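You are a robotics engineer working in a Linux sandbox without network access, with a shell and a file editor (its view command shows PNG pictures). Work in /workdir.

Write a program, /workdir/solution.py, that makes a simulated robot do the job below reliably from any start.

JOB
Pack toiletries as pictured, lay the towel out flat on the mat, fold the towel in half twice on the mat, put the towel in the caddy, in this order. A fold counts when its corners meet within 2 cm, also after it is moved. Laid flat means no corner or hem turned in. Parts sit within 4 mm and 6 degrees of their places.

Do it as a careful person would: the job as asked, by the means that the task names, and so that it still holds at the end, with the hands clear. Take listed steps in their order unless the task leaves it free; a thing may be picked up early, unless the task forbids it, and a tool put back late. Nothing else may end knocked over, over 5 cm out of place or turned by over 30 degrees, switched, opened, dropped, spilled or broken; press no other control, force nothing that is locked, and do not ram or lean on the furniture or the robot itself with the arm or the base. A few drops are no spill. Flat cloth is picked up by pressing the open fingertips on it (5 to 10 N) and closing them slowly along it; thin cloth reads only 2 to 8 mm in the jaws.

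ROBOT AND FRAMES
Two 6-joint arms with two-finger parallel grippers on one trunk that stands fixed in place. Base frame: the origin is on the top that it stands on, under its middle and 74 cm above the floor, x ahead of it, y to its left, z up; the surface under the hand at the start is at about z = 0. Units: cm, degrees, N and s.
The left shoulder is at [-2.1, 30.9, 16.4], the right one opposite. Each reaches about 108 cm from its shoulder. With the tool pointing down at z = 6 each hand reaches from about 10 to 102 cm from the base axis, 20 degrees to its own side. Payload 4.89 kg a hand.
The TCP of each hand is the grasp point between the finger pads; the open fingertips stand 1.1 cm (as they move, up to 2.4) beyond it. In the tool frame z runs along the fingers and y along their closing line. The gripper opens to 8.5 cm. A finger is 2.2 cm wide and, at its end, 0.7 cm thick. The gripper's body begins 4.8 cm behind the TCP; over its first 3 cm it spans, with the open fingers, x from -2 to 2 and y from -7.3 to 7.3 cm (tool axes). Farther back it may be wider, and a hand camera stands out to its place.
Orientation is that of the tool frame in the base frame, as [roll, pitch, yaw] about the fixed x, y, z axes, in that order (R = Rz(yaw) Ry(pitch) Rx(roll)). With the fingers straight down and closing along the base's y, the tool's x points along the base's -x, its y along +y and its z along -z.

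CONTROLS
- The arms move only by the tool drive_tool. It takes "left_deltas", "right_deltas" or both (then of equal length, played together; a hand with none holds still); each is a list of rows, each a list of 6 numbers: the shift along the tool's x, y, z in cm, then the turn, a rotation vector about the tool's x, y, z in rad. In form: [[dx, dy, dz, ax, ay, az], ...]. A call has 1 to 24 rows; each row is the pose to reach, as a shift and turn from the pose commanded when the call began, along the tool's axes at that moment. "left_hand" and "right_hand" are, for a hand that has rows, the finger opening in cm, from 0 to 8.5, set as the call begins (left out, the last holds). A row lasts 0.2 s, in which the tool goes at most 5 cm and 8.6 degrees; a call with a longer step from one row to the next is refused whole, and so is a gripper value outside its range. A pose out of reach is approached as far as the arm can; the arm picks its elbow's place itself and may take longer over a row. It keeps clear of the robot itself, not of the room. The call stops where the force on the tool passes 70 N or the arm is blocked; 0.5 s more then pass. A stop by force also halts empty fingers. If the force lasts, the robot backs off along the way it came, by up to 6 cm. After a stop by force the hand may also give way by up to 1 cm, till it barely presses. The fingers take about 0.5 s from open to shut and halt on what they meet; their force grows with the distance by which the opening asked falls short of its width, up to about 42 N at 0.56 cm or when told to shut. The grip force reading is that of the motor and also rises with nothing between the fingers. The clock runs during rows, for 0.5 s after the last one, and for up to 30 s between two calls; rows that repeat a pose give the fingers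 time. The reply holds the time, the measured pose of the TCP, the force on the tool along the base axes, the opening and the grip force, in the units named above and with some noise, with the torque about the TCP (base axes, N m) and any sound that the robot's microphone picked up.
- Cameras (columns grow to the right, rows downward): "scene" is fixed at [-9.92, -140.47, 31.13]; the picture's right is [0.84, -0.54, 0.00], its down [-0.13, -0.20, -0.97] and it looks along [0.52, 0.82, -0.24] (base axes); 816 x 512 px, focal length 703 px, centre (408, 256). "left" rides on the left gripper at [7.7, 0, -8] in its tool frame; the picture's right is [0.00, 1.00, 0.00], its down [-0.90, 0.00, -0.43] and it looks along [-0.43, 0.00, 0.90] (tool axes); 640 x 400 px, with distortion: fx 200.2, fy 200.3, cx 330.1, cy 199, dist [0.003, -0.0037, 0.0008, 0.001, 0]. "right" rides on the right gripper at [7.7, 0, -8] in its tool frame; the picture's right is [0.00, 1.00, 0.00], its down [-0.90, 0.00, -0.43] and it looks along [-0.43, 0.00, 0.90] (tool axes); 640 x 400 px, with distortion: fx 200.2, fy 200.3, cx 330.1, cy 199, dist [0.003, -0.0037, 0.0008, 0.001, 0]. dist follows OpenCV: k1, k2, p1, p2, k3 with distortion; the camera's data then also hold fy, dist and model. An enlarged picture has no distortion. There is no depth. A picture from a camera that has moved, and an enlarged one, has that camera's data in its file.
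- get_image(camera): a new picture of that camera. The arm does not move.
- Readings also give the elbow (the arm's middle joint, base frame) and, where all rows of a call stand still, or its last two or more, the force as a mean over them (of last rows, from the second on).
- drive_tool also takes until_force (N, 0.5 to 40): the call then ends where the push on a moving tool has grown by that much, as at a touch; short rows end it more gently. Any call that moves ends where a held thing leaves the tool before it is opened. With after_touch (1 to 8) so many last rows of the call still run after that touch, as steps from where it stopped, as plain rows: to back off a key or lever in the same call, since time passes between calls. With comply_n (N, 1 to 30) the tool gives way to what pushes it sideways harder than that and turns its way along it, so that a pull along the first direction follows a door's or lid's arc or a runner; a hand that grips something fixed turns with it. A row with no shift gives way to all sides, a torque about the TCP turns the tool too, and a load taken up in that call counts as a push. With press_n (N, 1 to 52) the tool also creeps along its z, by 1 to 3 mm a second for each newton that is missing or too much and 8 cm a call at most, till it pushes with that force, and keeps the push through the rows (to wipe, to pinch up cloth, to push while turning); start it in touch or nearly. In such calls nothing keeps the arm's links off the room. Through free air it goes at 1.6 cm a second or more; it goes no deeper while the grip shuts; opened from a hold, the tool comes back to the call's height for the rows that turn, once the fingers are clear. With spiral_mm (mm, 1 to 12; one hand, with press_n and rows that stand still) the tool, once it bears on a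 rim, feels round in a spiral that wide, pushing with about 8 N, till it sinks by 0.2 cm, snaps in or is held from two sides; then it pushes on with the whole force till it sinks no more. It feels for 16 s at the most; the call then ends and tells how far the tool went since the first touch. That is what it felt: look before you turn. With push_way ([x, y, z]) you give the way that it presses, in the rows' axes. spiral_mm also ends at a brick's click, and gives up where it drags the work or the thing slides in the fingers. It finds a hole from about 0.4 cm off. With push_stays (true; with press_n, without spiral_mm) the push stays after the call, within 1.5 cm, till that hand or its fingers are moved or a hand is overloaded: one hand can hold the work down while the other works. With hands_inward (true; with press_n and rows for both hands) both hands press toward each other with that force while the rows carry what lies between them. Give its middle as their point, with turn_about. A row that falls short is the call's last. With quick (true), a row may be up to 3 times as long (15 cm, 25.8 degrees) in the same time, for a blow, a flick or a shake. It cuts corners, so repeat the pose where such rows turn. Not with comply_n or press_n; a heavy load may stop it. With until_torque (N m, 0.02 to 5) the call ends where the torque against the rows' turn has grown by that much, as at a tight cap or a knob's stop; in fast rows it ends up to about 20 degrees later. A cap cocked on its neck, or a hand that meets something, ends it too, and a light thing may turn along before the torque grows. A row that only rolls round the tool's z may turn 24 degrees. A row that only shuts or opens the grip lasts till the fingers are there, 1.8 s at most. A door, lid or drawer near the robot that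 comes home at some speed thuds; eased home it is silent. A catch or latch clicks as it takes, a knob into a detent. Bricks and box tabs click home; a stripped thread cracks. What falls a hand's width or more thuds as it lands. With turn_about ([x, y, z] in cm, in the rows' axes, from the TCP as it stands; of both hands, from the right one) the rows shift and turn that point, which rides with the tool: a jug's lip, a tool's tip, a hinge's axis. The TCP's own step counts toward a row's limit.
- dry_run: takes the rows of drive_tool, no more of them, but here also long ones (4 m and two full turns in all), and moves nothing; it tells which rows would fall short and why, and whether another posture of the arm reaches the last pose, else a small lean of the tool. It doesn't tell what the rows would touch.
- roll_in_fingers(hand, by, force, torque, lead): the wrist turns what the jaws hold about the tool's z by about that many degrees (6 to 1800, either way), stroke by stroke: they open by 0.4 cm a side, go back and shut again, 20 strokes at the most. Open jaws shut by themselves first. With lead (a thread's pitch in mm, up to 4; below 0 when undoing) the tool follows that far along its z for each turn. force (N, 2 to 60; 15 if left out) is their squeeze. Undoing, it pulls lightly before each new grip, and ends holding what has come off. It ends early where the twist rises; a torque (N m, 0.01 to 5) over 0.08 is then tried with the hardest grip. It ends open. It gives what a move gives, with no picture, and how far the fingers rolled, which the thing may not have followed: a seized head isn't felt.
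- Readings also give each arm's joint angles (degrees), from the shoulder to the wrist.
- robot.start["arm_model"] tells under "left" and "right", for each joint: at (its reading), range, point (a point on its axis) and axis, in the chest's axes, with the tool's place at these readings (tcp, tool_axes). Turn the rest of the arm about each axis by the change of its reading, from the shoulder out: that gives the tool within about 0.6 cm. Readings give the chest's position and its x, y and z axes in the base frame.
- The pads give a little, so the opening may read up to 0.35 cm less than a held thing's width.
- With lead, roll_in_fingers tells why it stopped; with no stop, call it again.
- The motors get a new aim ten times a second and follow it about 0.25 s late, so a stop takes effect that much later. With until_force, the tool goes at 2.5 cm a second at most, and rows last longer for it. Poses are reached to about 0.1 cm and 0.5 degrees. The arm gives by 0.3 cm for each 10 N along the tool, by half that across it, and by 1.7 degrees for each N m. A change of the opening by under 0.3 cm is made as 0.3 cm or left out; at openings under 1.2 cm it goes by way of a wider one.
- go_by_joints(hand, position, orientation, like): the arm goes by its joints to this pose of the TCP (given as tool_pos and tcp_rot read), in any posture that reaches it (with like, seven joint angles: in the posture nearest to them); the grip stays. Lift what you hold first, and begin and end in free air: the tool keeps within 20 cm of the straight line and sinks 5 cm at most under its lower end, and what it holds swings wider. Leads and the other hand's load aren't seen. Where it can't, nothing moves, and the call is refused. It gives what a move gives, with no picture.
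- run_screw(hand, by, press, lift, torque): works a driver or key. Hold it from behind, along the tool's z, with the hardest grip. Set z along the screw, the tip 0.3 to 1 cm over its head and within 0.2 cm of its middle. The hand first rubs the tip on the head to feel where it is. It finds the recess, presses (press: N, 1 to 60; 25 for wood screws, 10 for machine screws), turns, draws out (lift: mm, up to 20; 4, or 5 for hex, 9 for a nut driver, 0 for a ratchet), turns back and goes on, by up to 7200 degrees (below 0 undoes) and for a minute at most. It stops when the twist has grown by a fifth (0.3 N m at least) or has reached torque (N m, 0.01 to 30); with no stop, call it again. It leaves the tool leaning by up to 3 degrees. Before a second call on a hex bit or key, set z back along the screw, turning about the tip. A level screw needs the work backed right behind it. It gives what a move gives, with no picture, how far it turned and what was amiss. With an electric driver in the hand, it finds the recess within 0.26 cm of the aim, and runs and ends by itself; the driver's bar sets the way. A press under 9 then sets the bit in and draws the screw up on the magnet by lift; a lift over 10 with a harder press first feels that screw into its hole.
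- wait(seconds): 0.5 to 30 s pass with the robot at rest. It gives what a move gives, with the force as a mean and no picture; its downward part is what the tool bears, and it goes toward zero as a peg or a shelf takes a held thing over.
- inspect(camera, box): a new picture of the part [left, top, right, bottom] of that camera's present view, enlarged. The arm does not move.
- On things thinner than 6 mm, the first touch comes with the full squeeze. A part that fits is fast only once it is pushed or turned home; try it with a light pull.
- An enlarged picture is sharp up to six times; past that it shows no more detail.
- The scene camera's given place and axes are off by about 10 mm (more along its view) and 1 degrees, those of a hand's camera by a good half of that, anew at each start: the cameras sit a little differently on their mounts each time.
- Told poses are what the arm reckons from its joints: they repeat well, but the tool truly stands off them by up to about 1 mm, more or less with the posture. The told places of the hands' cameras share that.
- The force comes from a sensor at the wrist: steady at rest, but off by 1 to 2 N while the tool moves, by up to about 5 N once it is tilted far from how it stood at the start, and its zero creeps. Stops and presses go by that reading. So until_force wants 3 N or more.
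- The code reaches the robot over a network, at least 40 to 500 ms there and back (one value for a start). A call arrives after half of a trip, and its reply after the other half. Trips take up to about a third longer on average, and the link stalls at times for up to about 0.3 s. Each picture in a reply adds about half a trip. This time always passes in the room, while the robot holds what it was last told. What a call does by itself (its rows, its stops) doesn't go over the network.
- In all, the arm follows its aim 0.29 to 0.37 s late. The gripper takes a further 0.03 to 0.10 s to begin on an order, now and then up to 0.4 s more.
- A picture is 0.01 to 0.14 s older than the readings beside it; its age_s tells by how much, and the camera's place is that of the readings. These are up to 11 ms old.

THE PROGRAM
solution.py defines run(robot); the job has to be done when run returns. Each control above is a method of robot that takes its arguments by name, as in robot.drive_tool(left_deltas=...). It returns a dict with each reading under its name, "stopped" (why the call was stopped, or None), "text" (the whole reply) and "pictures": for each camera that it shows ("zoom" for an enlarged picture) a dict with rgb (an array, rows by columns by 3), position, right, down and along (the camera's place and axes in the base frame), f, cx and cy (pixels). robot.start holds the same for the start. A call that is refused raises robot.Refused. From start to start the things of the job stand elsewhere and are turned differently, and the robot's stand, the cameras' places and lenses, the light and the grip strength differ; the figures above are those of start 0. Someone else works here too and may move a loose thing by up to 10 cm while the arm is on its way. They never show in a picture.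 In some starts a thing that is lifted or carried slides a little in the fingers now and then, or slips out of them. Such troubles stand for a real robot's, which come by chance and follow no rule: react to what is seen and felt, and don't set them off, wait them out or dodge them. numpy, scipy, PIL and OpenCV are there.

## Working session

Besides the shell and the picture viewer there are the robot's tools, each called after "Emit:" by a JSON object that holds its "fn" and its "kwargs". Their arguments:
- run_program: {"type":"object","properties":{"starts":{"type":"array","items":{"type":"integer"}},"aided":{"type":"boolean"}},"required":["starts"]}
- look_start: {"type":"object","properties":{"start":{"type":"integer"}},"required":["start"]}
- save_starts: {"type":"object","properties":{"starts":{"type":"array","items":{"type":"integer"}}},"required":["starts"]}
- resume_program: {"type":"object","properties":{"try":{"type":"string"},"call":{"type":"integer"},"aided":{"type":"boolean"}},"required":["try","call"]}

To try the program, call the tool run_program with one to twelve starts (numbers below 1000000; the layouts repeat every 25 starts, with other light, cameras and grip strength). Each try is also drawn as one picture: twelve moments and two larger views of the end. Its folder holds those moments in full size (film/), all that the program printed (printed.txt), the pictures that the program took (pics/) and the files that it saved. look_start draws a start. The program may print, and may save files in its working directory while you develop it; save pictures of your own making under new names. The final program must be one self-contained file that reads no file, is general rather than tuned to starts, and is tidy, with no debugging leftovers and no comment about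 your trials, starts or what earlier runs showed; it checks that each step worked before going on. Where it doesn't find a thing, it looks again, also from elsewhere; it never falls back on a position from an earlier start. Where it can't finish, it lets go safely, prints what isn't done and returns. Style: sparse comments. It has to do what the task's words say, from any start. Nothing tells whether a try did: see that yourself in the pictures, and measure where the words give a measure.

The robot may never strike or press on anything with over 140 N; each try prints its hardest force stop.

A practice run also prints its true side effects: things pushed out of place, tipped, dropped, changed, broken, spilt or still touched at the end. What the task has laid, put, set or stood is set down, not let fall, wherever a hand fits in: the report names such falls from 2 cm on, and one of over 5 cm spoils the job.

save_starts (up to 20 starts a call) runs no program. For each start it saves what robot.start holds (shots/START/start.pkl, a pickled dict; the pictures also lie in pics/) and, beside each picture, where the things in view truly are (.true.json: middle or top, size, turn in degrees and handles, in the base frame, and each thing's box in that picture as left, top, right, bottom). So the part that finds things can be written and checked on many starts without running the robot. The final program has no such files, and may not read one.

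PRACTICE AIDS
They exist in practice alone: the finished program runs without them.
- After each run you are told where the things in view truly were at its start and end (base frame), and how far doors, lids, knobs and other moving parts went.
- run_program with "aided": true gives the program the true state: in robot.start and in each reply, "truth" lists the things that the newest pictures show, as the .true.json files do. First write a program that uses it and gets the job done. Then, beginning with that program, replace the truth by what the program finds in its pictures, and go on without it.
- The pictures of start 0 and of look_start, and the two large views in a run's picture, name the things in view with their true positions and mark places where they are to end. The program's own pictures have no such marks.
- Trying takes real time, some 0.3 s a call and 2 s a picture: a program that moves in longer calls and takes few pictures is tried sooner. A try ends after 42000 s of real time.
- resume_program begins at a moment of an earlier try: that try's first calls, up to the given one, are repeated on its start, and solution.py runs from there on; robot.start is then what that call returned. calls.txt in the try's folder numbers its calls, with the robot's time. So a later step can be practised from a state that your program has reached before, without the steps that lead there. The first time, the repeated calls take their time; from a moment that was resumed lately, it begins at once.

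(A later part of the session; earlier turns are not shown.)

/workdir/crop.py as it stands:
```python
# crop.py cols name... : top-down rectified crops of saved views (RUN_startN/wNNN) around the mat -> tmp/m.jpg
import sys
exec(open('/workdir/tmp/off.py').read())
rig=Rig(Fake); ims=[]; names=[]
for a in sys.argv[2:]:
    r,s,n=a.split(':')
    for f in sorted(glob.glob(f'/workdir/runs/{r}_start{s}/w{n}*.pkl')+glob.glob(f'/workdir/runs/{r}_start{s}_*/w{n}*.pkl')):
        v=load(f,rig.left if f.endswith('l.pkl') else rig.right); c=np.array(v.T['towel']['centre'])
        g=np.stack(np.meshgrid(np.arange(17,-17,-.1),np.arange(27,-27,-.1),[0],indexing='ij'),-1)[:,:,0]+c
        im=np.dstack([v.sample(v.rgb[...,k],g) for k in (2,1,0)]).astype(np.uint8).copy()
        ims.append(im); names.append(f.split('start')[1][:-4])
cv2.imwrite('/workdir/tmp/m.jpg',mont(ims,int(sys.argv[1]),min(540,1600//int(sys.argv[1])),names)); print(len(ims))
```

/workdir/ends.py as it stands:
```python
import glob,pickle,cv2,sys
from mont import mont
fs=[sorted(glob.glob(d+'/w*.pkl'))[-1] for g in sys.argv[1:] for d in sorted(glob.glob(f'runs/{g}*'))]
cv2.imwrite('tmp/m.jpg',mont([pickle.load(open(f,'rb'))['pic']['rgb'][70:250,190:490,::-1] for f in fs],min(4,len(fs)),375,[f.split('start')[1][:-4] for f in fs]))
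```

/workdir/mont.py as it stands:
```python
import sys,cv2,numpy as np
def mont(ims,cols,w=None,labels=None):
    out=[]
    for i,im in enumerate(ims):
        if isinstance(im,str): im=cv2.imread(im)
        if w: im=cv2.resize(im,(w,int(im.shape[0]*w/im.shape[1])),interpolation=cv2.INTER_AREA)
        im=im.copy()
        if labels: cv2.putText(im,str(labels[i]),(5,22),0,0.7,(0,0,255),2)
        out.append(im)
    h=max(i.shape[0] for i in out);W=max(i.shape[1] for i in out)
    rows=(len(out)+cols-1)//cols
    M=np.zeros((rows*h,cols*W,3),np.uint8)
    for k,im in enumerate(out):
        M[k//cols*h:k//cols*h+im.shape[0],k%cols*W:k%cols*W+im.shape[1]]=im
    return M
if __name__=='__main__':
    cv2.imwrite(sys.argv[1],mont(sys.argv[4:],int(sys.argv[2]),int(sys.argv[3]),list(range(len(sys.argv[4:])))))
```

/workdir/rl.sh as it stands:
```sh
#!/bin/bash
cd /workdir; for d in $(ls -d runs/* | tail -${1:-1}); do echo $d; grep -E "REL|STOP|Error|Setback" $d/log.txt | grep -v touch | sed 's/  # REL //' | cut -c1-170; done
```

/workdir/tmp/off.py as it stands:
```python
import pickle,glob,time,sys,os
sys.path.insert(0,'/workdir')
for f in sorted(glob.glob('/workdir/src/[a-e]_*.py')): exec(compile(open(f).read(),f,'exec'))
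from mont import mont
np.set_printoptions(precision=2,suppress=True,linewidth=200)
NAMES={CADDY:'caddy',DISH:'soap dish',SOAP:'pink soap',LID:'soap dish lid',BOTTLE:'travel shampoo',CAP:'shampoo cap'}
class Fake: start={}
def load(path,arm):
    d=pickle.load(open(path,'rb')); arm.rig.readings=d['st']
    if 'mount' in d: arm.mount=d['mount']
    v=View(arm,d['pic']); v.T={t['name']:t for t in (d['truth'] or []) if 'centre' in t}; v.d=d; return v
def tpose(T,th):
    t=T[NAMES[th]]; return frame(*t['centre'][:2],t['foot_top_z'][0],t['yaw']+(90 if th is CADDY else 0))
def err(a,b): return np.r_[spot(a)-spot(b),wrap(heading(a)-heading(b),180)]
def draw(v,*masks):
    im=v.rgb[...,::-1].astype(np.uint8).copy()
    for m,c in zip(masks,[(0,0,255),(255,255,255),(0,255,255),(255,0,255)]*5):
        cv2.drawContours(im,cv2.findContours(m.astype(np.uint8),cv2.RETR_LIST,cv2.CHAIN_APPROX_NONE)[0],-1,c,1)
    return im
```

Emit:
{"fn": "run_program", "kwargs": {"starts": [0,2,3,4,5,7,9,10,11,14,16,24], "aided": true}}

```text
start 0: the program ran to its end; ended at 283 s after 105 calls; force stops 0; side effects: none; picture: runs/048_start0/film.png
truly, at the start (base frame, cm): caddy middle [29.3, -91.4, 1.6], turned -90.0 degrees; soap dish middle [29.2, -68.5, 1.3], turned -92.0 degrees; pink soap middle [37.7, -68.8, 1.6], turned -87.0 degrees; travel shampoo middle [43.5, -77.0, 5.1], turned -2.0 degrees; soap dish lid middle [46.0, -69.0, 1.5], turned -92.0 degrees; shampoo cap middle [32.5, -76.7, 1.3], turned 88.0 degrees; towel middle [33.1, -20.4, 0.4], its own corners [[21.3, 3.8, 0.3], [17.3, -40.1, 0.5], [44.6, -43.6, 0.4], [48.3, -0.3, 0.3]], 100% lying open; mat top [38.5, -33.0, 0.2], turned -90.0 degrees; caddy top [24.6, -91.4, 0.4], turned -90.0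 degrees; mosquito trap middle [47.0, 4.5, 6.8], turned -90.0 degrees; emergency lantern middle [47.3, 16.4, 7.5], turned -90.0 degrees; white toiletry tray middle [37.6, -71.3, 0.6], turned -92.0 degrees; green lead middle [32.0, 13.8, 0.2]; wifi router middle [48.1, 27.8, 7.3], turned -90.0 degrees; yellow lead middle [22.5, 10.3, 0.2]
truly, at the end (base frame, cm): caddy middle [29.3, -91.4, 1.6], turned -90.0 degrees; soap dish middle [29.2, -68.5, 1.3], turned -92.0 degrees; pink soap middle [37.7, -68.8, 1.6], turned -87.0 degrees; travel shampoo middle [43.5, -77.0, 5.1], turned -2.0 degrees; soap dish lid middle [46.0, -69.0, 1.5], turned -92.0 degrees; shampoo cap middle [32.5, -76.7, 1.3], turned 88.0 degrees; towel middle [26.4, -90.9, 1.7], its own corners [[16.5, -85.6, 2.5], [16.1, -85.2, 0.7], [15.5, -85.0, 1.4], [15.4, -86.3, 1.8]], 26% lying open; mat top [38.5, -33.0, 0.2], turned -90.0 degrees; caddy top [24.6, -91.4, 0.4], turned -90.0 degrees; white toiletry tray middle [37.6, -71.3, 0.6], turned -92.0 degrees; charging chart middle [63.9, 39.0, 18.7], turned -90.0 degrees; wifi router middle [48.1, 27.8, 7.3], turned -90.0 degrees; green small plug middle [34.2, 28.5, 0.5], turned 0.0 degrees; green wide plug middle [29.8, 28.6, 0.5], turned 0.0 degrees; yellow small plug middle [24.7, 24.2, 0.6], turned 0.0 degrees; emergency lantern middle [47.3, 16.4, 7.5], turned -90.0 degrees

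start 2: the program ran to its end; ended at 209 s after 91 calls; force stops 0; side effects: none; picture: runs/048_start2/film.png
truly, at the start (base frame, cm): caddy middle [32.4, -62.6, 1.6], turned -88.0 degrees; soap dish middle [29.8, -39.4, 1.3], turned -90.0 degrees; pink soap middle [38.3, -39.4, 1.6], turned -85.0 degrees; travel shampoo middle [44.3, -47.5, 5.1], turned 0.0 degrees; soap dish lid middle [46.6, -39.4, 1.5], turned -90.0 degrees; shampoo cap middle [33.3, -47.5, 1.3], turned 90.0 degrees; towel middle [38.0, 10.5, 0.4], its own corners [[29.3, 35.7, 0.7], [20.0, -7.4, 0.4], [46.8, -14.0, 0.4], [54.9, 29.1, 1.0]], 100% lying open; mat top [38.5, -3.0, 0.2], turned -90.0 degrees; caddy top [27.7, -62.7, 0.4], turned -88.0 degrees
truly, at the end (base frame, cm): caddy middle [32.4, -62.6, 1.6], turned -88.0 degrees; soap dish middle [29.8, -39.4, 1.3], turned -90.0 degrees; pink soap middle [38.3, -39.4, 1.6], turned -85.0 degrees; travel shampoo middle [44.3, -47.5, 5.1], turned 0.0 degrees; soap dish lid middle [46.6, -39.4, 1.5], turned -90.0 degrees; shampoo cap middle [33.3, -47.5, 1.3], turned 90.0 degrees; towel middle [29.6, -63.2, 1.9], its own corners [[20.7, -57.2, 3.2], [21.9, -57.3, 0.7], [19.3, -56.3, 1.8], [19.6, -58.1, 2.5]], 26% lying open; mat top [38.5, -3.0, 0.2], turned -90.0 degrees; caddy top [27.7, -62.7, 0.4], turned -88.0 degrees; emergency lantern middle [47.3, 46.4, 7.5], turned -90.0 degrees; white toiletry tray middle [38.3, -41.9, 0.6], turned -90.0 degrees; mosquito trap middle [46.3, 34.8, 6.8], turned -84.0 degrees; green lead middle [32.0, 43.8, 0.2]; yellow lead middle [22.5, 40.3, 0.2]; caddy leaflet middle [64.6, -52.0, 13.3], turned -90.0 degrees; charging chart middle [63.8, 69.0, 18.7], turned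 -90.0 degrees

start 3: the program ran to its end; ended at 206 s after 92 calls; force stops 0; side effects: none; picture: runs/048_start3/film.png
truly, at the start (base frame, cm): caddy middle [36.1, -41.2, 1.6], turned -90.0 degrees; soap dish middle [32.0, -18.7, 1.3], turned -90.0 degrees; pink soap middle [40.5, -18.7, 1.6], turned -85.0 degrees; travel shampoo middle [46.5, -26.8, 5.1], turned 0.0 degrees; soap dish lid middle [48.8, -18.7, 1.5], turned -90.0 degrees; shampoo cap middle [35.5, -26.8, 1.3], turned 90.0 degrees; towel middle [37.9, 29.8, 0.4], its own corners [[21.7, 51.1, 1.0], [26.3, 7.3, 0.4], [53.8, 9.3, 0.4], [48.1, 50.4, 0.3]], 100% lying open; mat top [38.5, 17.0, 0.2], turned -90.0 degrees; caddy top [31.4, -41.2, 0.4], turned -90.0 degrees; caddy leaflet middle [64.6, -32.0, 13.3], turned -90.0 degrees; white toiletry tray middle [40.5, -21.2, 0.6], turned -90.0 degrees
truly, at the end (base frame, cm): caddy middle [36.1, -41.2, 1.6], turned -90.0 degrees; soap dish middle [32.0, -18.7, 1.3], turned -90.0 degrees; pink soap middle [40.5, -18.7, 1.6], turned -85.0 degrees; travel shampoo middle [46.5, -26.8, 5.1], turned 0.0 degrees; soap dish lid middle [48.8, -18.7, 1.5], turned -90.0 degrees; shampoo cap middle [35.5, -26.8, 1.3], turned 90.0 degrees; towel middle [32.5, -41.4, 1.8], its own corners [[22.5, -36.1, 2.9], [22.0, -36.8, 0.7], [21.7, -35.8, 1.4], [21.2, -37.3, 1.9]], 26% lying open; mat top [38.5, 17.0, 0.2], turned -90.0 degrees; caddy top [31.4, -41.2, 0.4], turned -90.0 degrees; white toiletry tray middle [40.5, -21.2, 0.6], turned -90.0 degrees; emergency lantern middle [47.3, 66.4, 7.5], turned -90.0 degrees; mosquito trap middle [46.6, 55.2, 6.8], turned -94.0 degrees; wifi router middle [48.1, 77.8, 7.3], turned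 -90.0 degrees; green lead middle [32.0, 63.8, 0.2]; green small plug middle [34.2, 78.5, 0.5], turned 0.0 degrees; caddy leaflet middle [64.6, -32.0, 13.3], turned -90.0 degrees

start 4: the program ran to its end; ended at 239 s after 94 calls; force stops 0; side effects: none; picture: runs/048_start4/film.png
truly, at the start (base frame, cm): caddy middle [35.3, -51.2, 1.6], turned -92.0 degrees; soap dish middle [31.5, -28.5, 1.3], turned -90.0 degrees; pink soap middle [40.0, -28.5, 1.6], turned -85.0 degrees; travel shampoo middle [46.0, -36.6, 5.1], turned 0.0 degrees; soap dish lid middle [48.3, -28.5, 1.5], turned -90.0 degrees; shampoo cap middle [35.0, -36.6, 1.3], turned 90.0 degrees; towel middle [33.2, 20.2, 0.4], its own corners [[20.4, 43.8, 0.5], [18.2, -0.3, 0.4], [45.7, -2.5, 0.4], [47.0, 40.6, 0.1]], 100% lying open; mat top [38.5, 7.0, 0.2], turned -90.0 degrees; caddy top [30.6, -51.0, 0.4], turned -92.0 degrees; caddy leaflet middle [64.6, -42.0, 13.3], turned -90.0 degrees; white toiletry tray middle [40.0, -31.0, 0.6], turned -90.0 degrees
truly, at the end (base frame, cm): caddy middle [35.3, -51.2, 1.6], turned -92.0 degrees; soap dish middle [31.5, -28.5, 1.3], turned -90.0 degrees; pink soap middle [40.0, -28.5, 1.6], turned -85.0 degrees; travel shampoo middle [46.0, -36.6, 5.1], turned 0.0 degrees; soap dish lid middle [48.3, -28.5, 1.5], turned -90.0 degrees; shampoo cap middle [35.0, -36.6, 1.3], turned 90.0 degrees; towel middle [32.9, -51.1, 2.1], its own corners [[23.5, -44.8, 2.4], [23.1, -46.3, 0.7], [23.0, -45.1, 1.3], [22.5, -45.8, 1.8]], 24% lying open; mat top [38.5, 7.0, 0.2], turned -90.0 degrees; caddy top [30.6, -51.0, 0.4], turned -92.0 degrees; white toiletry tray middle [40.0, -31.0, 0.6], turned -90.0 degrees; emergency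 lantern middle [47.3, 56.4, 7.5], turned -90.0 degrees; mosquito trap middle [46.8, 44.5, 6.8], turned -91.0 degrees; green lead middle [32.0, 53.8, 0.2]; caddy leaflet middle [64.6, -42.0, 13.3], turned -90.0 degrees; charging chart middle [63.8, 79.0, 18.7], turned -90.0 degrees

start 5: the program ran to its end; ended at 242 s after 94 calls; force stops 0; side effects: none; picture: runs/048_start5/film.png
truly, at the start (base frame, cm): caddy middle [36.5, -41.8, 1.6], turned -90.0 degrees; soap dish middle [31.5, -18.5, 1.3], turned -90.0 degrees; pink soap middle [40.0, -18.5, 1.6], turned -85.0 degrees; travel shampoo middle [46.0, -26.6, 5.1], turned 0.0 degrees; soap dish lid middle [48.3, -18.5, 1.5], turned -90.0 degrees; shampoo cap middle [35.0, -26.6, 1.3], turned 90.0 degrees; towel middle [32.9, 29.8, 0.4], its own corners [[20.5, 53.7, 0.5], [17.4, 9.7, 0.5], [44.8, 6.7, 0.4], [47.3, 49.9, 0.4]], 100% lying open; mat top [38.5, 17.0, 0.2], turned -90.0 degrees; caddy top [31.8, -41.8, 0.4], turned -90.0 degrees; caddy leaflet middle [64.7, -31.9, 13.3], turned -90.0 degrees; white toiletry tray middle [40.0, -21.0, 0.6], turned -90.0 degrees; mosquito trap middle [47.0, 54.5, 6.8], turned -90.0 degrees
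truly, at the end (base frame, cm): caddy middle [36.5, -41.8, 1.6], turned -90.0 degrees; soap dish middle [31.5, -18.5, 1.3], turned -90.0 degrees; pink soap middle [40.0, -18.5, 1.6], turned -85.0 degrees; travel shampoo middle [46.0, -26.6, 5.1], turned 0.0 degrees; soap dish lid middle [48.3, -18.5, 1.5], turned -90.0 degrees; shampoo cap middle [35.0, -26.6, 1.3], turned 90.0 degrees; towel middle [31.7, -41.8, 1.7], its own corners [[21.5, -36.5, 2.4], [21.4, -36.5, 0.7], [21.2, -35.9, 1.3], [20.1, -37.1, 1.7]], 26% lying open; mat top [38.5, 17.0, 0.2], turned -90.0 degrees; caddy top [31.8, -41.8, 0.4], turned -90.0 degrees; white toiletry tray middle [40.0, -21.0, 0.6], turned -90.0 degrees; emergency lantern middle [47.3, 66.4, 7.5], turned -90.0 degrees; mosquito trap middle [47.0, 54.5, 6.8], turned -90.0 degrees; green lead middle [32.0, 63.8, 0.2]; caddy leaflet middle [64.7, -31.9, 13.3], turned -90.0 degrees; charging chart middle [63.8, 89.0, 18.7], turned -90.0 degrees

start 7: the program ran to its end; ended at 221 s after 92 calls; force stops 0; side effects: none; picture: runs/048_start7/film.png
truly, at the start (base frame, cm): caddy middle [36.3, -43.6, 1.6], turned -89.0 degrees; soap dish middle [28.3, -19.3, 1.3], turned -95.0 degrees; pink soap middle [36.8, -20.0, 1.6], turned -90.0 degrees; travel shampoo middle [42.1, -28.5, 5.1], turned -5.0 degrees; soap dish lid middle [45.0, -20.6, 1.5], turned -95.0 degrees; shampoo cap middle [31.1, -27.6, 1.3], turned 85.0 degrees; towel middle [36.8, 28.9, 0.4], its own corners [[23.5, 52.1, 1.0], [22.3, 8.1, 0.4], [49.8, 6.3, 0.4], [50.6, 49.8, 0.5]], 100% lying open; mat top [38.5, 17.0, 0.2], turned -90.0 degrees; caddy top [31.6, -43.6, 0.4], turned -89.0 degrees; caddy leaflet middle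 [64.6, -32.0, 13.3], turned -90.0 degrees; white toiletry tray middle [36.6, -22.5, 0.6], turned -95.0 degrees
truly, at the end (base frame, cm): caddy middle [36.3, -43.6, 1.6], turned -89.0 degrees; soap dish middle [28.3, -19.3, 1.3], turned -95.0 degrees; pink soap middle [36.8, -20.0, 1.6], turned -90.0 degrees; travel shampoo middle [42.1, -28.5, 5.1], turned -5.0 degrees; soap dish lid middle [45.0, -20.6, 1.5], turned -95.0 degrees; shampoo cap middle [31.1, -27.6, 1.3], turned 85.0 degrees; towel middle [32.5, -42.7, 1.7], its own corners [[23.5, -36.7, 2.4], [22.3, -37.2, 0.9], [22.3, -36.6, 1.5], [21.6, -37.7, 2.4]], 26% lying open; mat top [38.5, 17.0, 0.2], turned -90.0 degrees; caddy top [31.6, -43.6, 0.4], turned -89.0 degrees; white toiletry tray middle [36.6, -22.5, 0.6], turned -95.0 degrees; emergency lantern middle [47.3, 66.4, 7.5], turned -90.0 degrees; mosquito trap middle [47.0, 54.5, 6.8], turned -90.0 degrees; green lead middle [32.0, 63.8, 0.2]; caddy leaflet middle [64.6, -32.0, 13.3], turned -90.0 degrees; charging chart middle [63.9, 89.0, 18.7], turned -90.0 degrees

start 9: the program ran to its end; ended at 288 s after 101 calls; force stops 0; side effects: none; picture: runs/048_start9/film.png
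truly, at the start (base frame, cm): caddy middle [33.4, -92.8, 1.6], turned -93.0 degrees; soap dish middle [28.5, -68.5, 1.3], turned -91.0 degrees; pink soap middle [37.0, -68.7, 1.6], turned -86.0 degrees; travel shampoo middle [42.8, -76.9, 5.1], turned -1.0 degrees; soap dish lid middle [45.3, -68.9, 1.5], turned -91.0 degrees; shampoo cap middle [31.8, -76.7, 1.3], turned 89.0 degrees; towel middle [42.1, -21.4, 0.4], its own corners [[27.9, 1.2, 0.3], [28.6, -43.0, 0.4], [56.2, -43.2, 0.4], [54.9, 0.8, 0.8]], 100% lying open; mat top [38.5, -33.0, 0.2], turned -90.0 degrees; caddy top [28.7, -92.5, 0.4], turned -93.0 degrees; mosquito trap middle [46.7, 4.7, 6.8], turned -93.0 degrees; emergency lantern middle [47.3, 16.4, 7.5], turned -90.0 degrees; green lead middle [32.0, 13.8, 0.2]; wifi router middle [48.1, 27.8, 7.3], turned -90.0 degrees; white toiletry tray middle [37.0, -71.2, 0.6], turned -91.0 degrees; green small plug middle [34.2, 28.5, 0.5], turned 0.0 degrees; green wide plug middle [29.8, 28.7, 0.5], turned 0.0 degrees
truly, at the end (base frame, cm): caddy middle [33.4, -92.8, 1.6], turned -93.0 degrees; soap dish middle [28.5, -68.5, 1.3], turned -91.0 degrees; pink soap middle [37.0, -68.7, 1.6], turned -86.0 degrees; travel shampoo middle [42.8, -76.9, 5.1], turned -1.0 degrees; soap dish lid middle [45.3, -68.9, 1.5], turned -91.0 degrees; shampoo cap middle [31.8, -76.7, 1.3], turned 89.0 degrees; towel middle [30.6, -92.5, 1.6], its own corners [[21.6, -86.5, 2.6], [20.5, -86.0, 0.7], [20.1, -85.9, 1.4], [20.1, -87.5, 1.9]], 26% lying open; mat top [38.5, -33.0, 0.2], turned -90.0 degrees; caddy top [28.7, -92.5, 0.4], turned -93.0 degrees; white toiletry tray middle [37.0, -71.2, 0.6], turned -91.0 degrees; charging chart middle [63.9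, 39.0, 18.7], turned -90.0 degrees; battery pack middle [47.1, 61.2, 6.9], turned -90.0 degrees; wifi router middle [48.1, 27.8, 7.3], turned -90.0 degrees; green small plug middle [34.2, 28.5, 0.5], turned 0.0 degrees; green wide plug middle [29.8, 28.7, 0.5], turned 0.0 degrees; caddy leaflet middle [64.3, -81.9, 13.3], turned -90.0 degrees

start 10: the program ran to its end; ended at 290 s after 104 calls; force stops 0; side effects: none; picture: runs/048_start10/film.png
truly, at the start (base frame, cm): caddy middle [33.9, -93.4, 1.6], turned -89.0 degrees; soap dish middle [32.1, -69.2, 1.3], turned -90.0 degrees; pink soap middle [40.6, -69.3, 1.6], turned -85.0 degrees; travel shampoo middle [46.6, -77.4, 5.1], turned 0.0 degrees; soap dish lid middle [48.9, -69.3, 1.5], turned -90.0 degrees; shampoo cap middle [35.6, -77.4, 1.3], turned 90.0 degrees; towel middle [31.8, -20.9, 0.4], its own corners [[19.0, 2.7, 0.6], [16.7, -41.3, 0.4], [44.2, -43.8, 0.4], [46.3, -0.2, 0.3]], 100% lying open; mat top [38.5, -33.0, 0.2], turned -90.0 degrees; caddy top [29.2, -93.5, 0.4], turned -89.0 degrees; mosquito trap middle [47.0, 4.5, 6.8], turned -90.0 degrees; emergency lantern middle [47.3, 16.4, 7.5], turned -90.0 degrees; green lead middle [32.0, 13.8, 0.2]; yellow lead middle [22.5, 10.3, 0.2]; white toiletry tray middle [40.6, -71.8, 0.6], turned -90.0 degrees; wifi router middle [48.1, 27.8, 7.3], turned -90.0 degrees; yellow small plug middle [24.7, 24.2, 0.6], turned 0.0 degrees
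truly, at the end (base frame, cm): caddy middle [33.9, -93.4, 1.6], turned -89.0 degrees; soap dish middle [32.1, -69.2, 1.3], turned -90.0 degrees; pink soap middle [40.6, -69.3, 1.6], turned -85.0 degrees; travel shampoo middle [46.6, -77.4, 5.1], turned 0.0 degrees; soap dish lid middle [48.9, -69.3, 1.5], turned -90.0 degrees; shampoo cap middle [35.6, -77.4, 1.3], turned 90.0 degrees; towel middle [31.0, -93.5, 1.7], its own corners [[22.0, -87.4, 2.5], [20.4, -87.9, 0.7], [20.8, -87.1, 1.3], [20.7, -87.8, 1.9]], 26% lying open; mat top [38.5, -33.0, 0.2], turned -90.0 degrees; caddy top [29.2, -93.5, 0.4], turned -89.0 degrees; white toiletry tray middle [40.6, -71.8, 0.6], turned -90.0 degrees; charging chart middle [63.9, 39.0, 18.7], turned -90.0 degrees; battery pack middle [47.1, 61.2, 6.9], turned -90.0 degrees; wifi router middle [48.1, 27.8, 7.3], turned -90.0 degrees; green small plug middle [34.2, 28.5, 0.5], turned 0.0 degrees; green wide plug middle [29.8, 28.7, 0.5], turned 0.0 degrees; caddy leaflet middle [64.6, -82.0, 13.3], turned -90.0 degrees

start 11: the program ran to its end; ended at 355 s after 146 calls; force stops 0; side effects: none; picture: runs/048_start11/film.png
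truly, at the start (base frame, cm): caddy middle [36.2, -41.9, 1.6], turned -91.0 degrees; soap dish middle [31.5, -18.5, 1.3], turned -90.0 degrees; pink soap middle [40.0, -18.5, 1.6], turned -85.0 degrees; travel shampoo middle [46.0, -26.6, 5.1], turned 0.0 degrees; soap dish lid middle [48.3, -18.5, 1.5], turned -90.0 degrees; shampoo cap middle [35.0, -26.6, 1.3], turned 90.0 degrees; towel middle [39.2, 30.2, 0.4], its own corners [[28.7, 53.8, 0.6], [22.9, 10.6, 0.4], [50.3, 7.0, 0.4], [54.8, 50.3, 0.9]], 100% lying open; mat top [38.5, 17.0, 0.2], turned -90.0 degrees; caddy top [31.5, -41.9, 0.4], turned -91.0 degrees; caddy leaflet middle [64.6, -32.0, 13.3], turned -90.0 degrees; white toiletry tray middle [40.0, -21.0, 0.6], turned -90.0 degrees
truly, at the end (base frame, cm): caddy middle [36.2, -41.9, 1.6], turned -91.0 degrees; soap dish middle [31.5, -18.5, 1.3], turned -90.0 degrees; pink soap middle [40.0, -18.5, 1.6], turned -85.0 degrees; travel shampoo middle [46.0, -26.6, 5.1], turned 0.0 degrees; soap dish lid middle [48.3, -18.5, 1.5], turned -90.0 degrees; shampoo cap middle [35.0, -26.6, 1.3], turned 90.0 degrees; towel middle [35.4, 8.6, 1.4], its own corners [[30.4, -1.3, 2.3], [29.0, -1.6, 0.4], [29.2, -2.3, 1.1], [30.7, -3.0, 1.5]], 27% lying open; mat top [38.5, 17.0, 0.2], turned -90.0 degrees; caddy top [31.5, -41.9, 0.4], turned -91.0 degrees; white toiletry tray middle [40.0, -21.0, 0.6], turned -90.0 degrees; caddy leaflet middle [64.6, -32.0, 13.3], turned -90.0 degrees

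start 14: the program ran to its end; ended at 247 s after 93 calls; force stops 0; side effects: none; picture: runs/048_start14/film.png
truly, at the start (base frame, cm): caddy middle [33.2, -91.1, 1.6], turned -89.0 degrees; soap dish middle [31.5, -68.5, 1.3], turned -90.0 degrees; pink soap middle [40.0, -68.5, 1.6], turned -85.0 degrees; travel shampoo middle [46.0, -76.6, 5.1], turned 0.0 degrees; soap dish lid middle [48.3, -68.5, 1.5], turned -90.0 degrees; shampoo cap middle [35.0, -76.6, 1.3], turned 90.0 degrees; towel middle [33.8, -19.8, 0.4], its own corners [[23.7, 5.0, 0.8], [16.6, -38.5, 0.3], [43.6, -44.0, 0.4], [50.4, -0.5, 0.3]], 100% lying open; mat top [38.5, -33.0, 0.2], turned -90.0 degrees; caddy top [28.5, -91.2, 0.4], turned -89.0 degrees; mosquito trap middle [47.0, 4.5, 6.8], turned -90.0 degrees; emergency lantern middle [47.3, 16.4, 7.5], turned -90.0 degrees; green lead middle [32.0, 13.8, 0.2]; white toiletry tray middle [40.0, -71.0, 0.6], turned -90.0 degrees; yellow lead middle [22.5, 10.3, 0.2]; wifi router middle [48.1, 27.8, 7.3], turned -90.0 degrees
truly, at the end (base frame, cm): caddy middle [33.2, -91.1, 1.6], turned -89.0 degrees; soap dish middle [31.5, -68.5, 1.3], turned -90.0 degrees; pink soap middle [40.0, -68.5, 1.6], turned -85.0 degrees; travel shampoo middle [46.0, -76.6, 5.1], turned 0.0 degrees; soap dish lid middle [48.3, -68.5, 1.5], turned -90.0 degrees; shampoo cap middle [35.0, -76.6, 1.3], turned 90.0 degrees; towel middle [28.5, -91.5, 1.8], its own corners [[18.7, -86.6, 2.3], [16.5, -88.9, 0.8], [16.4, -86.7, 1.4], [18.0, -87.4, 2.3]], 26% lying open; mat top [38.5, -33.0, 0.2], turned -90.0 degrees; caddy top [28.5, -91.2, 0.4], turned -89.0 degrees; white toiletry tray middle [40.0, -71.0, 0.6],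 turned -90.0 degrees; charging chart middle [63.9, 39.0, 18.7], turned -90.0 degrees; battery pack middle [47.1, 61.2, 6.9], turned -90.0 degrees; wifi router middle [48.1, 27.8, 7.3], turned -90.0 degrees; green small plug middle [34.2, 28.5, 0.5], turned 0.0 degrees; green wide plug middle [29.8, 28.7, 0.5], turned 0.0 degrees; caddy leaflet middle [64.9, -82.5, 13.3], turned -90.0 degrees

start 16: the program ran to its end; ended at 213 s after 92 calls; force stops 0; side effects: none; picture: runs/048_start16/film.png
truly, at the start (base frame, cm): caddy middle [36.0, -41.6, 1.6], turned -90.0 degrees; soap dish middle [31.5, -18.5, 1.3], turned -90.0 degrees; pink soap middle [40.0, -18.5, 1.6], turned -85.0 degrees; travel shampoo middle [46.0, -26.6, 5.1], turned 0.0 degrees; soap dish lid middle [48.3, -18.5, 1.5], turned -90.0 degrees; shampoo cap middle [35.0, -26.6, 1.3], turned 90.0 degrees; towel middle [38.5, 29.1, 0.4], its own corners [[26.7, 53.2, 0.3], [22.6, 9.3, 0.4], [50.0, 5.8, 0.4], [53.2, 49.7, 0.9]], 100% lying open; mat top [38.5, 17.0, 0.2], turned -90.0 degrees; caddy top [31.3, -41.6, 0.4], turned -90.0 degrees; caddy leaflet middle [64.6, -32.0, 13.3], turned -90.0 degrees; white toiletry tray middle [40.0, -21.0, 0.6], turned -90.0 degrees; mosquito trap middle [47.0, 54.5, 6.8], turned -90.0 degrees
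truly, at the end (base frame, cm): caddy middle [36.0, -41.6, 1.6], turned -90.0 degrees; soap dish middle [31.5, -18.5, 1.3], turned -90.0 degrees; pink soap middle [40.0, -18.5, 1.6], turned -85.0 degrees; travel shampoo middle [46.0, -26.6, 5.1], turned 0.0 degrees; soap dish lid middle [48.3, -18.5, 1.5], turned -90.0 degrees; shampoo cap middle [35.0, -26.6, 1.3], turned 90.0 degrees; towel middle [30.9, -42.0, 1.6], its own corners [[21.4, -36.5, 2.7], [20.5, -36.2, 0.8], [20.6, -35.8, 1.5], [20.1, -37.6, 1.9]], 26% lying open; mat top [38.5, 17.0, 0.2], turned -90.0 degrees; caddy top [31.3, -41.6, 0.4], turned -90.0 degrees; white toiletry tray middle [40.0, -21.0, 0.6], turned -90.0 degrees; emergency lantern middle [47.3, 66.4, 7.5], turned -90.0 degrees; mosquito trap middle [47.0, 54.5, 6.8], turned -90.0 degrees; green lead middle [32.0, 63.8, 0.2]; caddy leaflet middle [64.6, -32.0, 13.3], turned -90.0 degrees; yellow lead middle [22.5, 60.3, 0.2]; charging chart middle [63.9, 89.0, 18.7], turned -90.0 degrees

start 24: the program ran to its end; ended at 280 s after 100 calls; force stops 0; side effects: none; picture: runs/048_start24/film.png
truly, at the start (base frame, cm): caddy middle [34.4, -61.9, 1.6], turned -93.0 degrees; soap dish middle [29.7, -38.5, 1.3], turned -90.0 degrees; pink soap middle [38.2, -38.5, 1.6], turned -85.0 degrees; travel shampoo middle [44.3, -46.5, 5.1], turned 0.0 degrees; soap dish lid middle [46.5, -38.4, 1.5], turned -90.0 degrees; shampoo cap middle [33.3, -46.6, 1.3], turned 90.0 degrees; towel middle [37.8, 11.1, 0.5], its own corners [[23.9, 33.9, 0.9], [24.3, -10.3, 0.4], [51.9, -10.5, 0.4], [49.6, 30.0, 0.4]], 100% lying open; mat top [38.5, -3.0, 0.2], turned -90.0 degrees; caddy top [29.7, -61.7, 0.4],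 turned -93.0 degrees; white toiletry tray middle [38.2, -41.0, 0.6], turned -90.0 degrees
truly, at the end (base frame, cm): caddy middle [34.4, -61.9, 1.6], turned -93.0 degrees; soap dish middle [29.7, -38.5, 1.3], turned -90.0 degrees; pink soap middle [38.2, -38.5, 1.6], turned -85.0 degrees; travel shampoo middle [44.3, -46.5, 5.1], turned 0.0 degrees; soap dish lid middle [46.5, -38.4, 1.5], turned -90.0 degrees; shampoo cap middle [33.3, -46.6, 1.3], turned 90.0 degrees; towel middle [29.8, -61.7, 1.6], its own corners [[19.9, -55.8, 2.6], [19.5, -55.8, 0.7], [19.2, -55.4, 1.5], [18.6, -56.6, 1.8]], 26% lying open; mat top [38.5, -3.0, 0.2], turned -90.0 degrees; caddy top [29.7, -61.7, 0.4], turned -93.0 degrees; emergency lantern middle [47.3, 46.4, 7.5], turned -90.0 degrees; white toiletry tray middle [38.2, -41.0, 0.6], turned -90.0 degrees; wifi router middle [48.1, 57.8, 7.3], turned -90.0 degrees; mosquito trap middle [46.8, 34.4, 6.8], turned -88.0 degrees; green lead middle [32.0, 43.8, 0.2]; green small plug middle [34.2, 58.5, 0.5], turned 0.0 degrees; green wide plug middle [29.8, 58.7, 0.5], turned 0.0 degrees
```

```bash
cd /workdir && ./rl.sh 12 | sed 's/ c1 \[/ [/; s/  */ /g'; python3 ends.py 048
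```

```text
runs/048_start0
before 4.5 5.8 7 c0 0.7 -0.3 2.1 | c2 0.0 -0.7 | c3 1.2 -1.1 max 1.6 [ 30. -52.2 0.4] top 3.3 0.27
pinched 1.55 c0 0.6 0.3 1.7 | c2 -0.1 -0.7 | c3 1.2 -0.9 max 1.5 [ 30.1 -50. 0.4] top 5.1 0.22
z5.5 1.33 c0 1.0 -0.2 4.5 | c2 -0.1 -1.3 | c3 0.5 -1.1 max 1.6 [ 18.8 -85. 1.3] top 8.5 0.21
released c0 0.3 1.1 1.8 | c2 -0.4 -0.1 | c3 0.9 -0.1 max 1.4 [ 16.3 -85.2 0.8] top 4.4 0.26
pat -7.5 c0 0.4 0.4 1.8 | c2 -0.2 -0.6 | c3 1.1 -0.7 max 1.3 [ 16.1 -85.2 0.7] top 3.8 0.26
runs/048_start10
before 4.5 6 8 c0 -0.2 0.6 2.3 | c2 -0.2 -0.4 | c3 0.1 -0.4 max 1.0 [ 29.9 -52.2 0.4] top 3.5 0.28
pinched 1.64 c0 0.2 0.9 1.7 | c2 -0.3 -0.2 | c3 0.3 -0.2 max 1.2 [ 29.9 -50.1 0.4] top 5.3 0.23
z5.5 1.43 c0 0.2 -0.8 6.3 | c2 -0.7 -1.6 | c3 -0.1 -1.9 max 1.9 [ 24. -87.6 0.7] top 8.6 0.2
released c0 -0.6 2.6 2.0 | c2 -0.9 1.0 | c3 -0.2 1.2 max 2.7 [ 20.5 -87.9 0.7] top 5.2 0.26
pat -7.5 c0 -0.5 1.6 1.8 | c2 -0.8 0.4 | c3 -0.1 0.3 max 1.7 [ 20.4 -87.9 0.7] top 3.8 0.26
runs/048_start11
runs/048_start14
before 3.5 6 8 c0 -0.3 1.6 1.9 | c2 -1.3 -0.3 | c3 -0.2 0.7 max 2.1 [ 27.6 -50.8 0.4] top 3.7 0.27
pinched 1.8 c0 -0.2 1.9 1.4 | c2 -1.2 -0.2 | c3 0.0 0.7 max 2.3 [ 27.6 -47.6 0.4] top 5.2 0.22
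z5.5 1.64 c0 -0.9 1.3 4.4 | c2 -1.5 -1.4 | c3 -0.4 -0.2 max 2.8 [ 22.8 -86.6 1.4] top 8.8 0.2
released c0 -2.1 2.0 1.5 | c2 -2.2 -0.2 | c3 -1.3 1.2 max 2.9 [ 16.8 -89. 0.8] top 5.0 0.26
pat -7.5 c0 -2.3 2.2 1.5 | c2 -2.2 -0.1 | c3 -1.5 1.5 max 3.2 [ 16.5 -88.9 0.8] top 5.2 0.26
runs/048_start16
before 4.5 6 8 c0 0.6 -0.2 1.8 | c2 -0.1 -0.5 | c3 1.5 -1.2 max 1.9 [29.6 -0.8 0.4] top 3.4 0.28
pinched 1.97 c0 0.7 -0.3 1.6 | c2 -0.3 -0.4 | c3 1.5 -1.2 max 2.0 [29.5 2.6 0.4] top 5.6 0.21
z5.5 1.84 c0 0.8 -1.7 2.0 | c2 -0.4 -0.5 | c3 1.1 -1.0 max 1.9 [ 35.5 -35.5 8.9] top 16.1 0.11
released c0 0.3 0.7 1.9 | c2 -0.4 0.1 | c3 1.3 -0.6 max 1.8 [ 21.4 -36. 0.8] top 4.8 0.25
pat -7.5 c0 0.3 0.9 1.9 | c2 -0.4 0.1 | c3 1.4 -0.4 max 1.9 [ 20.5 -36.2 0.8] top 3.7 0.26
runs/048_start2
before 4.5 6 8 c0 0.9 0.3 1.8 | c2 0.2 -0.8 | c3 1.6 -0.6 max 1.7 [ 29.4 -21.6 0.4] top 3.2 0.28
pinched 1.56 c0 0.9 1.5 1.4 | c2 -0.2 0.2 | c3 1.4 0.6 max 1.7 [ 29.5 -19.7 0.5] top 5.2 0.23
z5.5 1.39 c0 1.0 -1.3 6.1 | c2 -0.7 -2.7 | c3 1.1 -2.4 max 2.8 [ 23.4 -56.8 0.7] top 8.6 0.2
released c0 -0.2 -0.6 2.5 | c2 -0.8 -2.5 | c3 0.9 -1.8 max 2.6 [ 21.9 -57.4 0.7] top 5.1 0.25
pat -7.5 c0 -0.1 -1.2 2.5 | c2 -1.0 -2.6 | c3 0.8 -2.3 max 2.8 [ 21.9 -57.3 0.7] top 4.7 0.26
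runs/048_start24
before 4.5 5.8 7 c0 0.2 -0.2 1.9 | c2 -0.1 -0.8 | c3 0.8 -1.3 max 1.5 [ 30. -20.9 0.4] top 3.6 0.27
pinched 1.77 c0 0.4 -0.1 1.6 | c2 0.0 -0.7 | c3 1.0 -1.1 max 1.5 [ 30.2 -18.6 0.4] top 5.1 0.22
z5.5 1.51 c0 -0.1 0.7 4.9 | c2 -0.4 -0.9 | c3 0.1 -0.6 max 1.6 [ 23.4 -55.6 1.5] top 8.7 0.19
released c0 -0.1 0.6 1.9 | c2 -0.4 -0.3 | c3 0.8 -0.9 max 1.7 [ 19.5 -55.8 0.7] top 3.5 0.26
pat -7.5 c0 -0.0 0.4 1.9 | c2 -0.4 -0.3 | c3 0.8 -0.9 max 1.5 [ 19.5 -55.8 0.7] top 3.5 0.26
runs/048_start3
before 3.5 6 8 c0 0.3 -0.3 1.8 | c2 -0.2 -0.8 | c3 0.8 -1.3 max 1.5 [29.7 -1.2 0.4] top 3.3 0.27
pinched 1.8 c0 0.5 -0.1 1.6 | c2 -0.2 -0.8 | c3 0.9 -1.3 max 1.6 [29.7 1.8 0.4] top 5.2 0.21
z5.5 1.65 c0 0.3 0.0 3.9 | c2 -0.6 -0.9 | c3 0.3 -0.9 max 1.3 [ 25.4 -35.4 1.8] top 8.6 0.19
released c0 -0.9 1.0 1.8 | c2 -1.0 -0.1 | c3 -0.1 -0.3 max 1.5 [ 22.4 -36.8 0.7] top 4.6 0.25
pat -7.5 c0 -0.7 0.5 2.2 | c2 -1.0 -0.3 | c3 0.5 -0.8 max 1.8 [ 22. -36.8 0.7] top 4.3 0.26
runs/048_start4
before 4.5 5.8 7 c0 0.2 -0.8 1.7 | c2 0.1 -1.0 | c3 1.1 -1.8 max 2.1 [ 28.1 -10.2 0.4] top 3.5 0.26
pinched 1.64 c0 0.7 -0.5 1.6 | c2 0.1 -0.8 | c3 1.1 -1.2 max 1.6 [28.4 -8.3 0.4] top 5.1 0.2
z5.5 1.56 c0 0.5 -3.0 2.5 | c2 0.1 -1.8 | c3 0.8 -2.0 max 3.0 [ 35.4 -45.1 8. ] top 15.5 0.11
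released c0 -1.6 1.0 1.7 | c2 -1.2 0.0 | c3 -0.6 -0.3 max 1.9 [ 23.8 -46.3 0.7] top 5.5 0.22
pat -7.5 c0 -1.5 0.4 1.7 | c2 -1.2 -0.1 | c3 -0.5 -0.6 max 1.6 [ 23.1 -46.3 0.7] top 5.1 0.24
runs/048_start5
before 4.5 6 8 c0 0.5 -0.5 1.8 | c2 -0.3 -0.7 | c3 0.6 -1.7 max 1.8 [28.5 -0.4 0.4] top 3.4 0.27
pinched 1.73 c0 0.8 -0.4 1.6 | c2 -0.3 -0.6 | c3 0.9 -1.2 max 1.5 [28.8 1. 0.4] top 5.1 0.22
z5.5 1.47 c0 -0.3 1.4 4.9 | c2 -0.9 0.1 | c3 -0.4 0.0 max 1.4 [ 24.8 -35.7 1.7] top 8.7 0.2
released c0 -0.1 0.6 1.8 | c2 -0.8 0.3 | c3 0.4 -0.8 max 1.6 [ 21.3 -36.5 0.7] top 4.2 0.26
pat -7.5 c0 -0.0 0.1 1.7 | c2 -0.6 -0.2 | c3 0.6 -1.3 max 1.6 [ 21.4 -36.5 0.7] top 3.6 0.26
runs/048_start7
before 3.5 6 8 c0 0.5 -0.3 1.8 | c2 -0.1 -0.7 | c3 0.8 -1.4 max 1.6 [30. -1.9 0.4] top 3.4 0.28
pinched 1.76 c0 0.7 -0.5 1.4 | c2 -0.3 -0.6 | c3 0.6 -1.1 max 1.3 [29.6 1.4 0.4] top 5.5 0.2
z5.5 1.71 c0 0.3 -1.9 2.0 | c2 -0.6 -0.9 | c3 0.1 -1.5 max 1.9 [ 36.7 -36.9 9.9] top 16.2 0.11
released c0 -0.4 1.2 1.5 | c2 -0.6 0.0 | c3 0.6 -0.7 max 2.1 [ 22.4 -37.1 0.9] top 4.4 0.25
pat -7.5 c0 -0.5 1.2 1.5 | c2 -0.6 0.0 | c3 0.5 -0.7 max 2.1 [ 22.3 -37.2 0.9] top 4.4 0.26
runs/048_start9
before 4.5 5.8 7 c0 0.9 -0.1 1.8 | c2 0.0 -1.0 | c3 1.4 -1.1 max 1.8 [ 29.1 -51.7 0.4] top 3.3 0.28
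pinched 1.76 c0 0.9 -0.2 1.6 | c2 0.0 -1.0 | c3 1.4 -1.1 max 1.8 [ 29.1 -49.1 0.4] top 5.5 0.23
z5.5 1.4 c0 1.5 0.5 3.5 | c2 -0.1 -0.7 | c3 1.3 -0.6 max 2.0 [ 22.9 -85.6 3. ] top 8.5 0.21
released c0 0.3 1.4 1.9 | c2 -0.2 -0.3 | c3 1.3 0.0 max 1.8 [ 21.1 -86. 0.7] top 4.7 0.26
pat -7.5 c0 0.5 1.1 1.9 | c2 -0.1 -0.4 | c3 1.5 -0.4 max 1.8 [ 20.5 -86. 0.7] top 3.8 0.26
```

View /workdir/tmp/m.jpg

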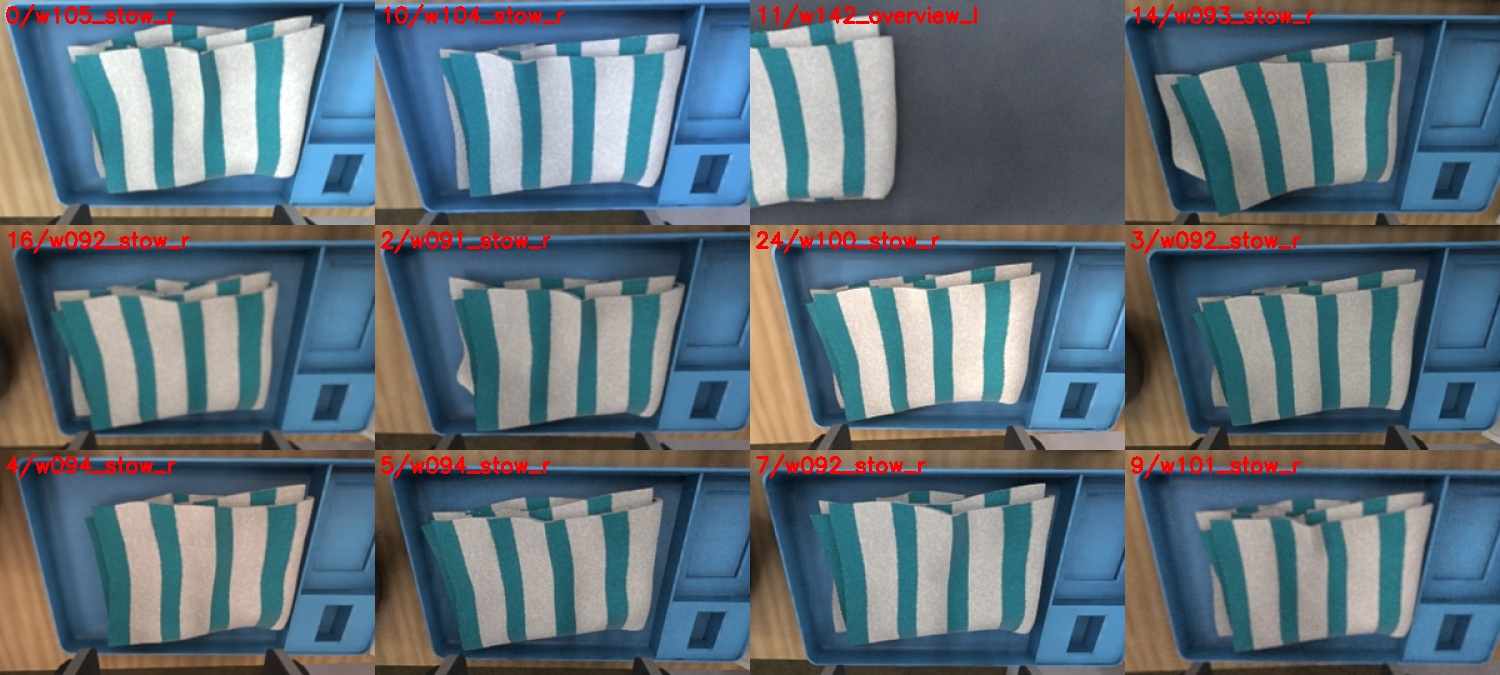

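```bash
cd /workdir
python3 st.py 048 | awk '/^==/{p=($2 ~ /start(11|14|2|4)$/)} p' | tr '\n' ' ' | sed 's/==/\n/g; s/  */ /g; s/# WIDTH//g; s/pinch//g' | cut -c1-700; echo; grep jog runs/048_start11/log.txt | head -4; python3 crop.py 4 048:11:056 048:11:072 048:11:074 048:14:058 048:14:060 048:14:074 048:14:072; ls runs/048_start14/*overview* runs/048_start11/*overview* | xargs -n1 basename | tr '\n' ' '
```

```text
 runs/048_start2 # start 2 22 flat yaw -11.4 mid [37.8 10.9] 1.1 1.0 32 flat yaw -0.9 mid [41.4 -2. ] 0.8 1.0 41  l o=0.41 41  r o=0.48  r [6.76 1.36] 13.42  l [ 6.86 -3.07] 13.51 52 once c3-c0 [-0.3 -1.7 1.2] c2-c1 [ 0.1 -0.7 0.7] 1.7 0.53 58  r o=0.88  [7.42 9.04] 22.76  [7.36 9.55] 23.01 70 twice c0 [0.9 0.3 1.8] c2 [ 0.2 -0.8 0.7] c3 [ 1.6 -0.6 1.2] max 1.7 3.2 0.28 77  r o=1.56 
 runs/048_start4 # start 4 22 flat yaw -2.3 mid [32.8 20.4] 1.3 1.0 32 flat yaw -1.7 mid [40.5 9.2] 1.1 1.0 41  l o=0.44 41  r o=0.48  l [ 6.83 -3.34] 13.69  r [6.94 0.98] 13.32  l [ 6.54 -3.15] 13.50  r [7.14 1.32] 13.30 55 once c3-c0 [-0.2 -1.4 1. ] c2-c1 [ 0.1 -0.9 0.8] 1.9 0.53 61  l o=0.84  [7.61 9.2 ] 23.63  [7.39 8.71] 23.48 73 twice c0 [ 0.2 -0.8 1.7] c2 [ 0.1 -1. 0.6] c3 [ 1.1 -1.8 1. ] max 2.1 3.5 0.26 80  r o=1.68 
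 runs/048_start11 # start 11 22 flat yaw -6.8 mid [39.2 30.4] 1.0 1.0 32 flat yaw 1.5 mid [40.7 18.5] 0.8 0.98 41  l o=0.44 41  r o=0.6  l [ 7.16 -3.78] 13.79  r [7.82 0.92] 13.75  l [ 6.51 -3.26] 13.71  r [7.15 1.4 ] 13.24 55 once c3-c0 [-0.3 -1.2 1.2] c2-c1 [ 0.1 -0.7 0.7] 2.1 0.53 61  l o=0.73  [7.35 9.21] 23.31 71 twice c0 [1.4 0.3 1.9] c2 [ 0.2 -0.7 0.7] c3 [ 1.7 -1.4 1.1] max 2.2 3.5 0.27 78 twice c0 [1.4 0.3 1.9] c2 [ 0.2 -0.7 0.7] c3 [ 1.7 -1.4 1.1] max 2.2 3.5 0.27 85 twice c0 [1.4 0.3 1.9] c2 [ 0.2 -0.7 0.7] c3 [ 1.7 -1.4 1.1] max 2.2 3.5 0.27 92 twice c0 [1.4 0.3 1.9] c2 [ 0.2 -0.7 0.7] c3 [ 1.7 -1.4 1.1] max 2.2 3.5 0.27 99 twice c0 [1.4 0.3 1.9] c2 [ 0.2 -0.7 0.7] c3 [ 1.7 -1.4 
 runs/048_start14 # start 14 22 flat yaw -9.1 mid [ 33.6 -19.5] 0.8 1.0 33 flat yaw -2.7 mid [ 40.6 -31.6] 0.7 1.0 42  l o=0.4 42  r o=0.4  r [6.61 1.72] 13.53  l [ 7.09 -2.92] 13.56  r [6.67 1.37] 13.41  l [ 6.87 -3.13] 13.61 56 once c3-c0 [-0.4 -1.4 1.2] c2-c1 [-1.1 0.1 0.2] 2.1 0.52 62  r o=0.72  [7.59 9.55] 22.75 72 twice c0 [-0.3 1.6 1.9] c2 [-1.3 -0.3 0.4] c3 [-0.2 0.7 1.4] max 2.1 3.7 0.27 79  r o=1.84 

  # jog 0.00
  # jog 0.00
  # jog 3.11
  # jog 2.95
2
w023_overview_l.pkl w033_overview_l.pkl w056_overview_l.pkl w072_overview_l.pkl w079_overview_l.pkl w086_overview_l.pkl w093_overview_l.pkl w100_overview_l.pkl w107_overview_l.pkl w114_overview_l.pkl w121_overview_l.pkl w128_overview_l.pkl w135_overview_l.pkl w142_overview_l.pkl w023_overview_r.pkl w034_overview_r.pkl w057_overview_r.pkl w073_overview_r.pkl 
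```

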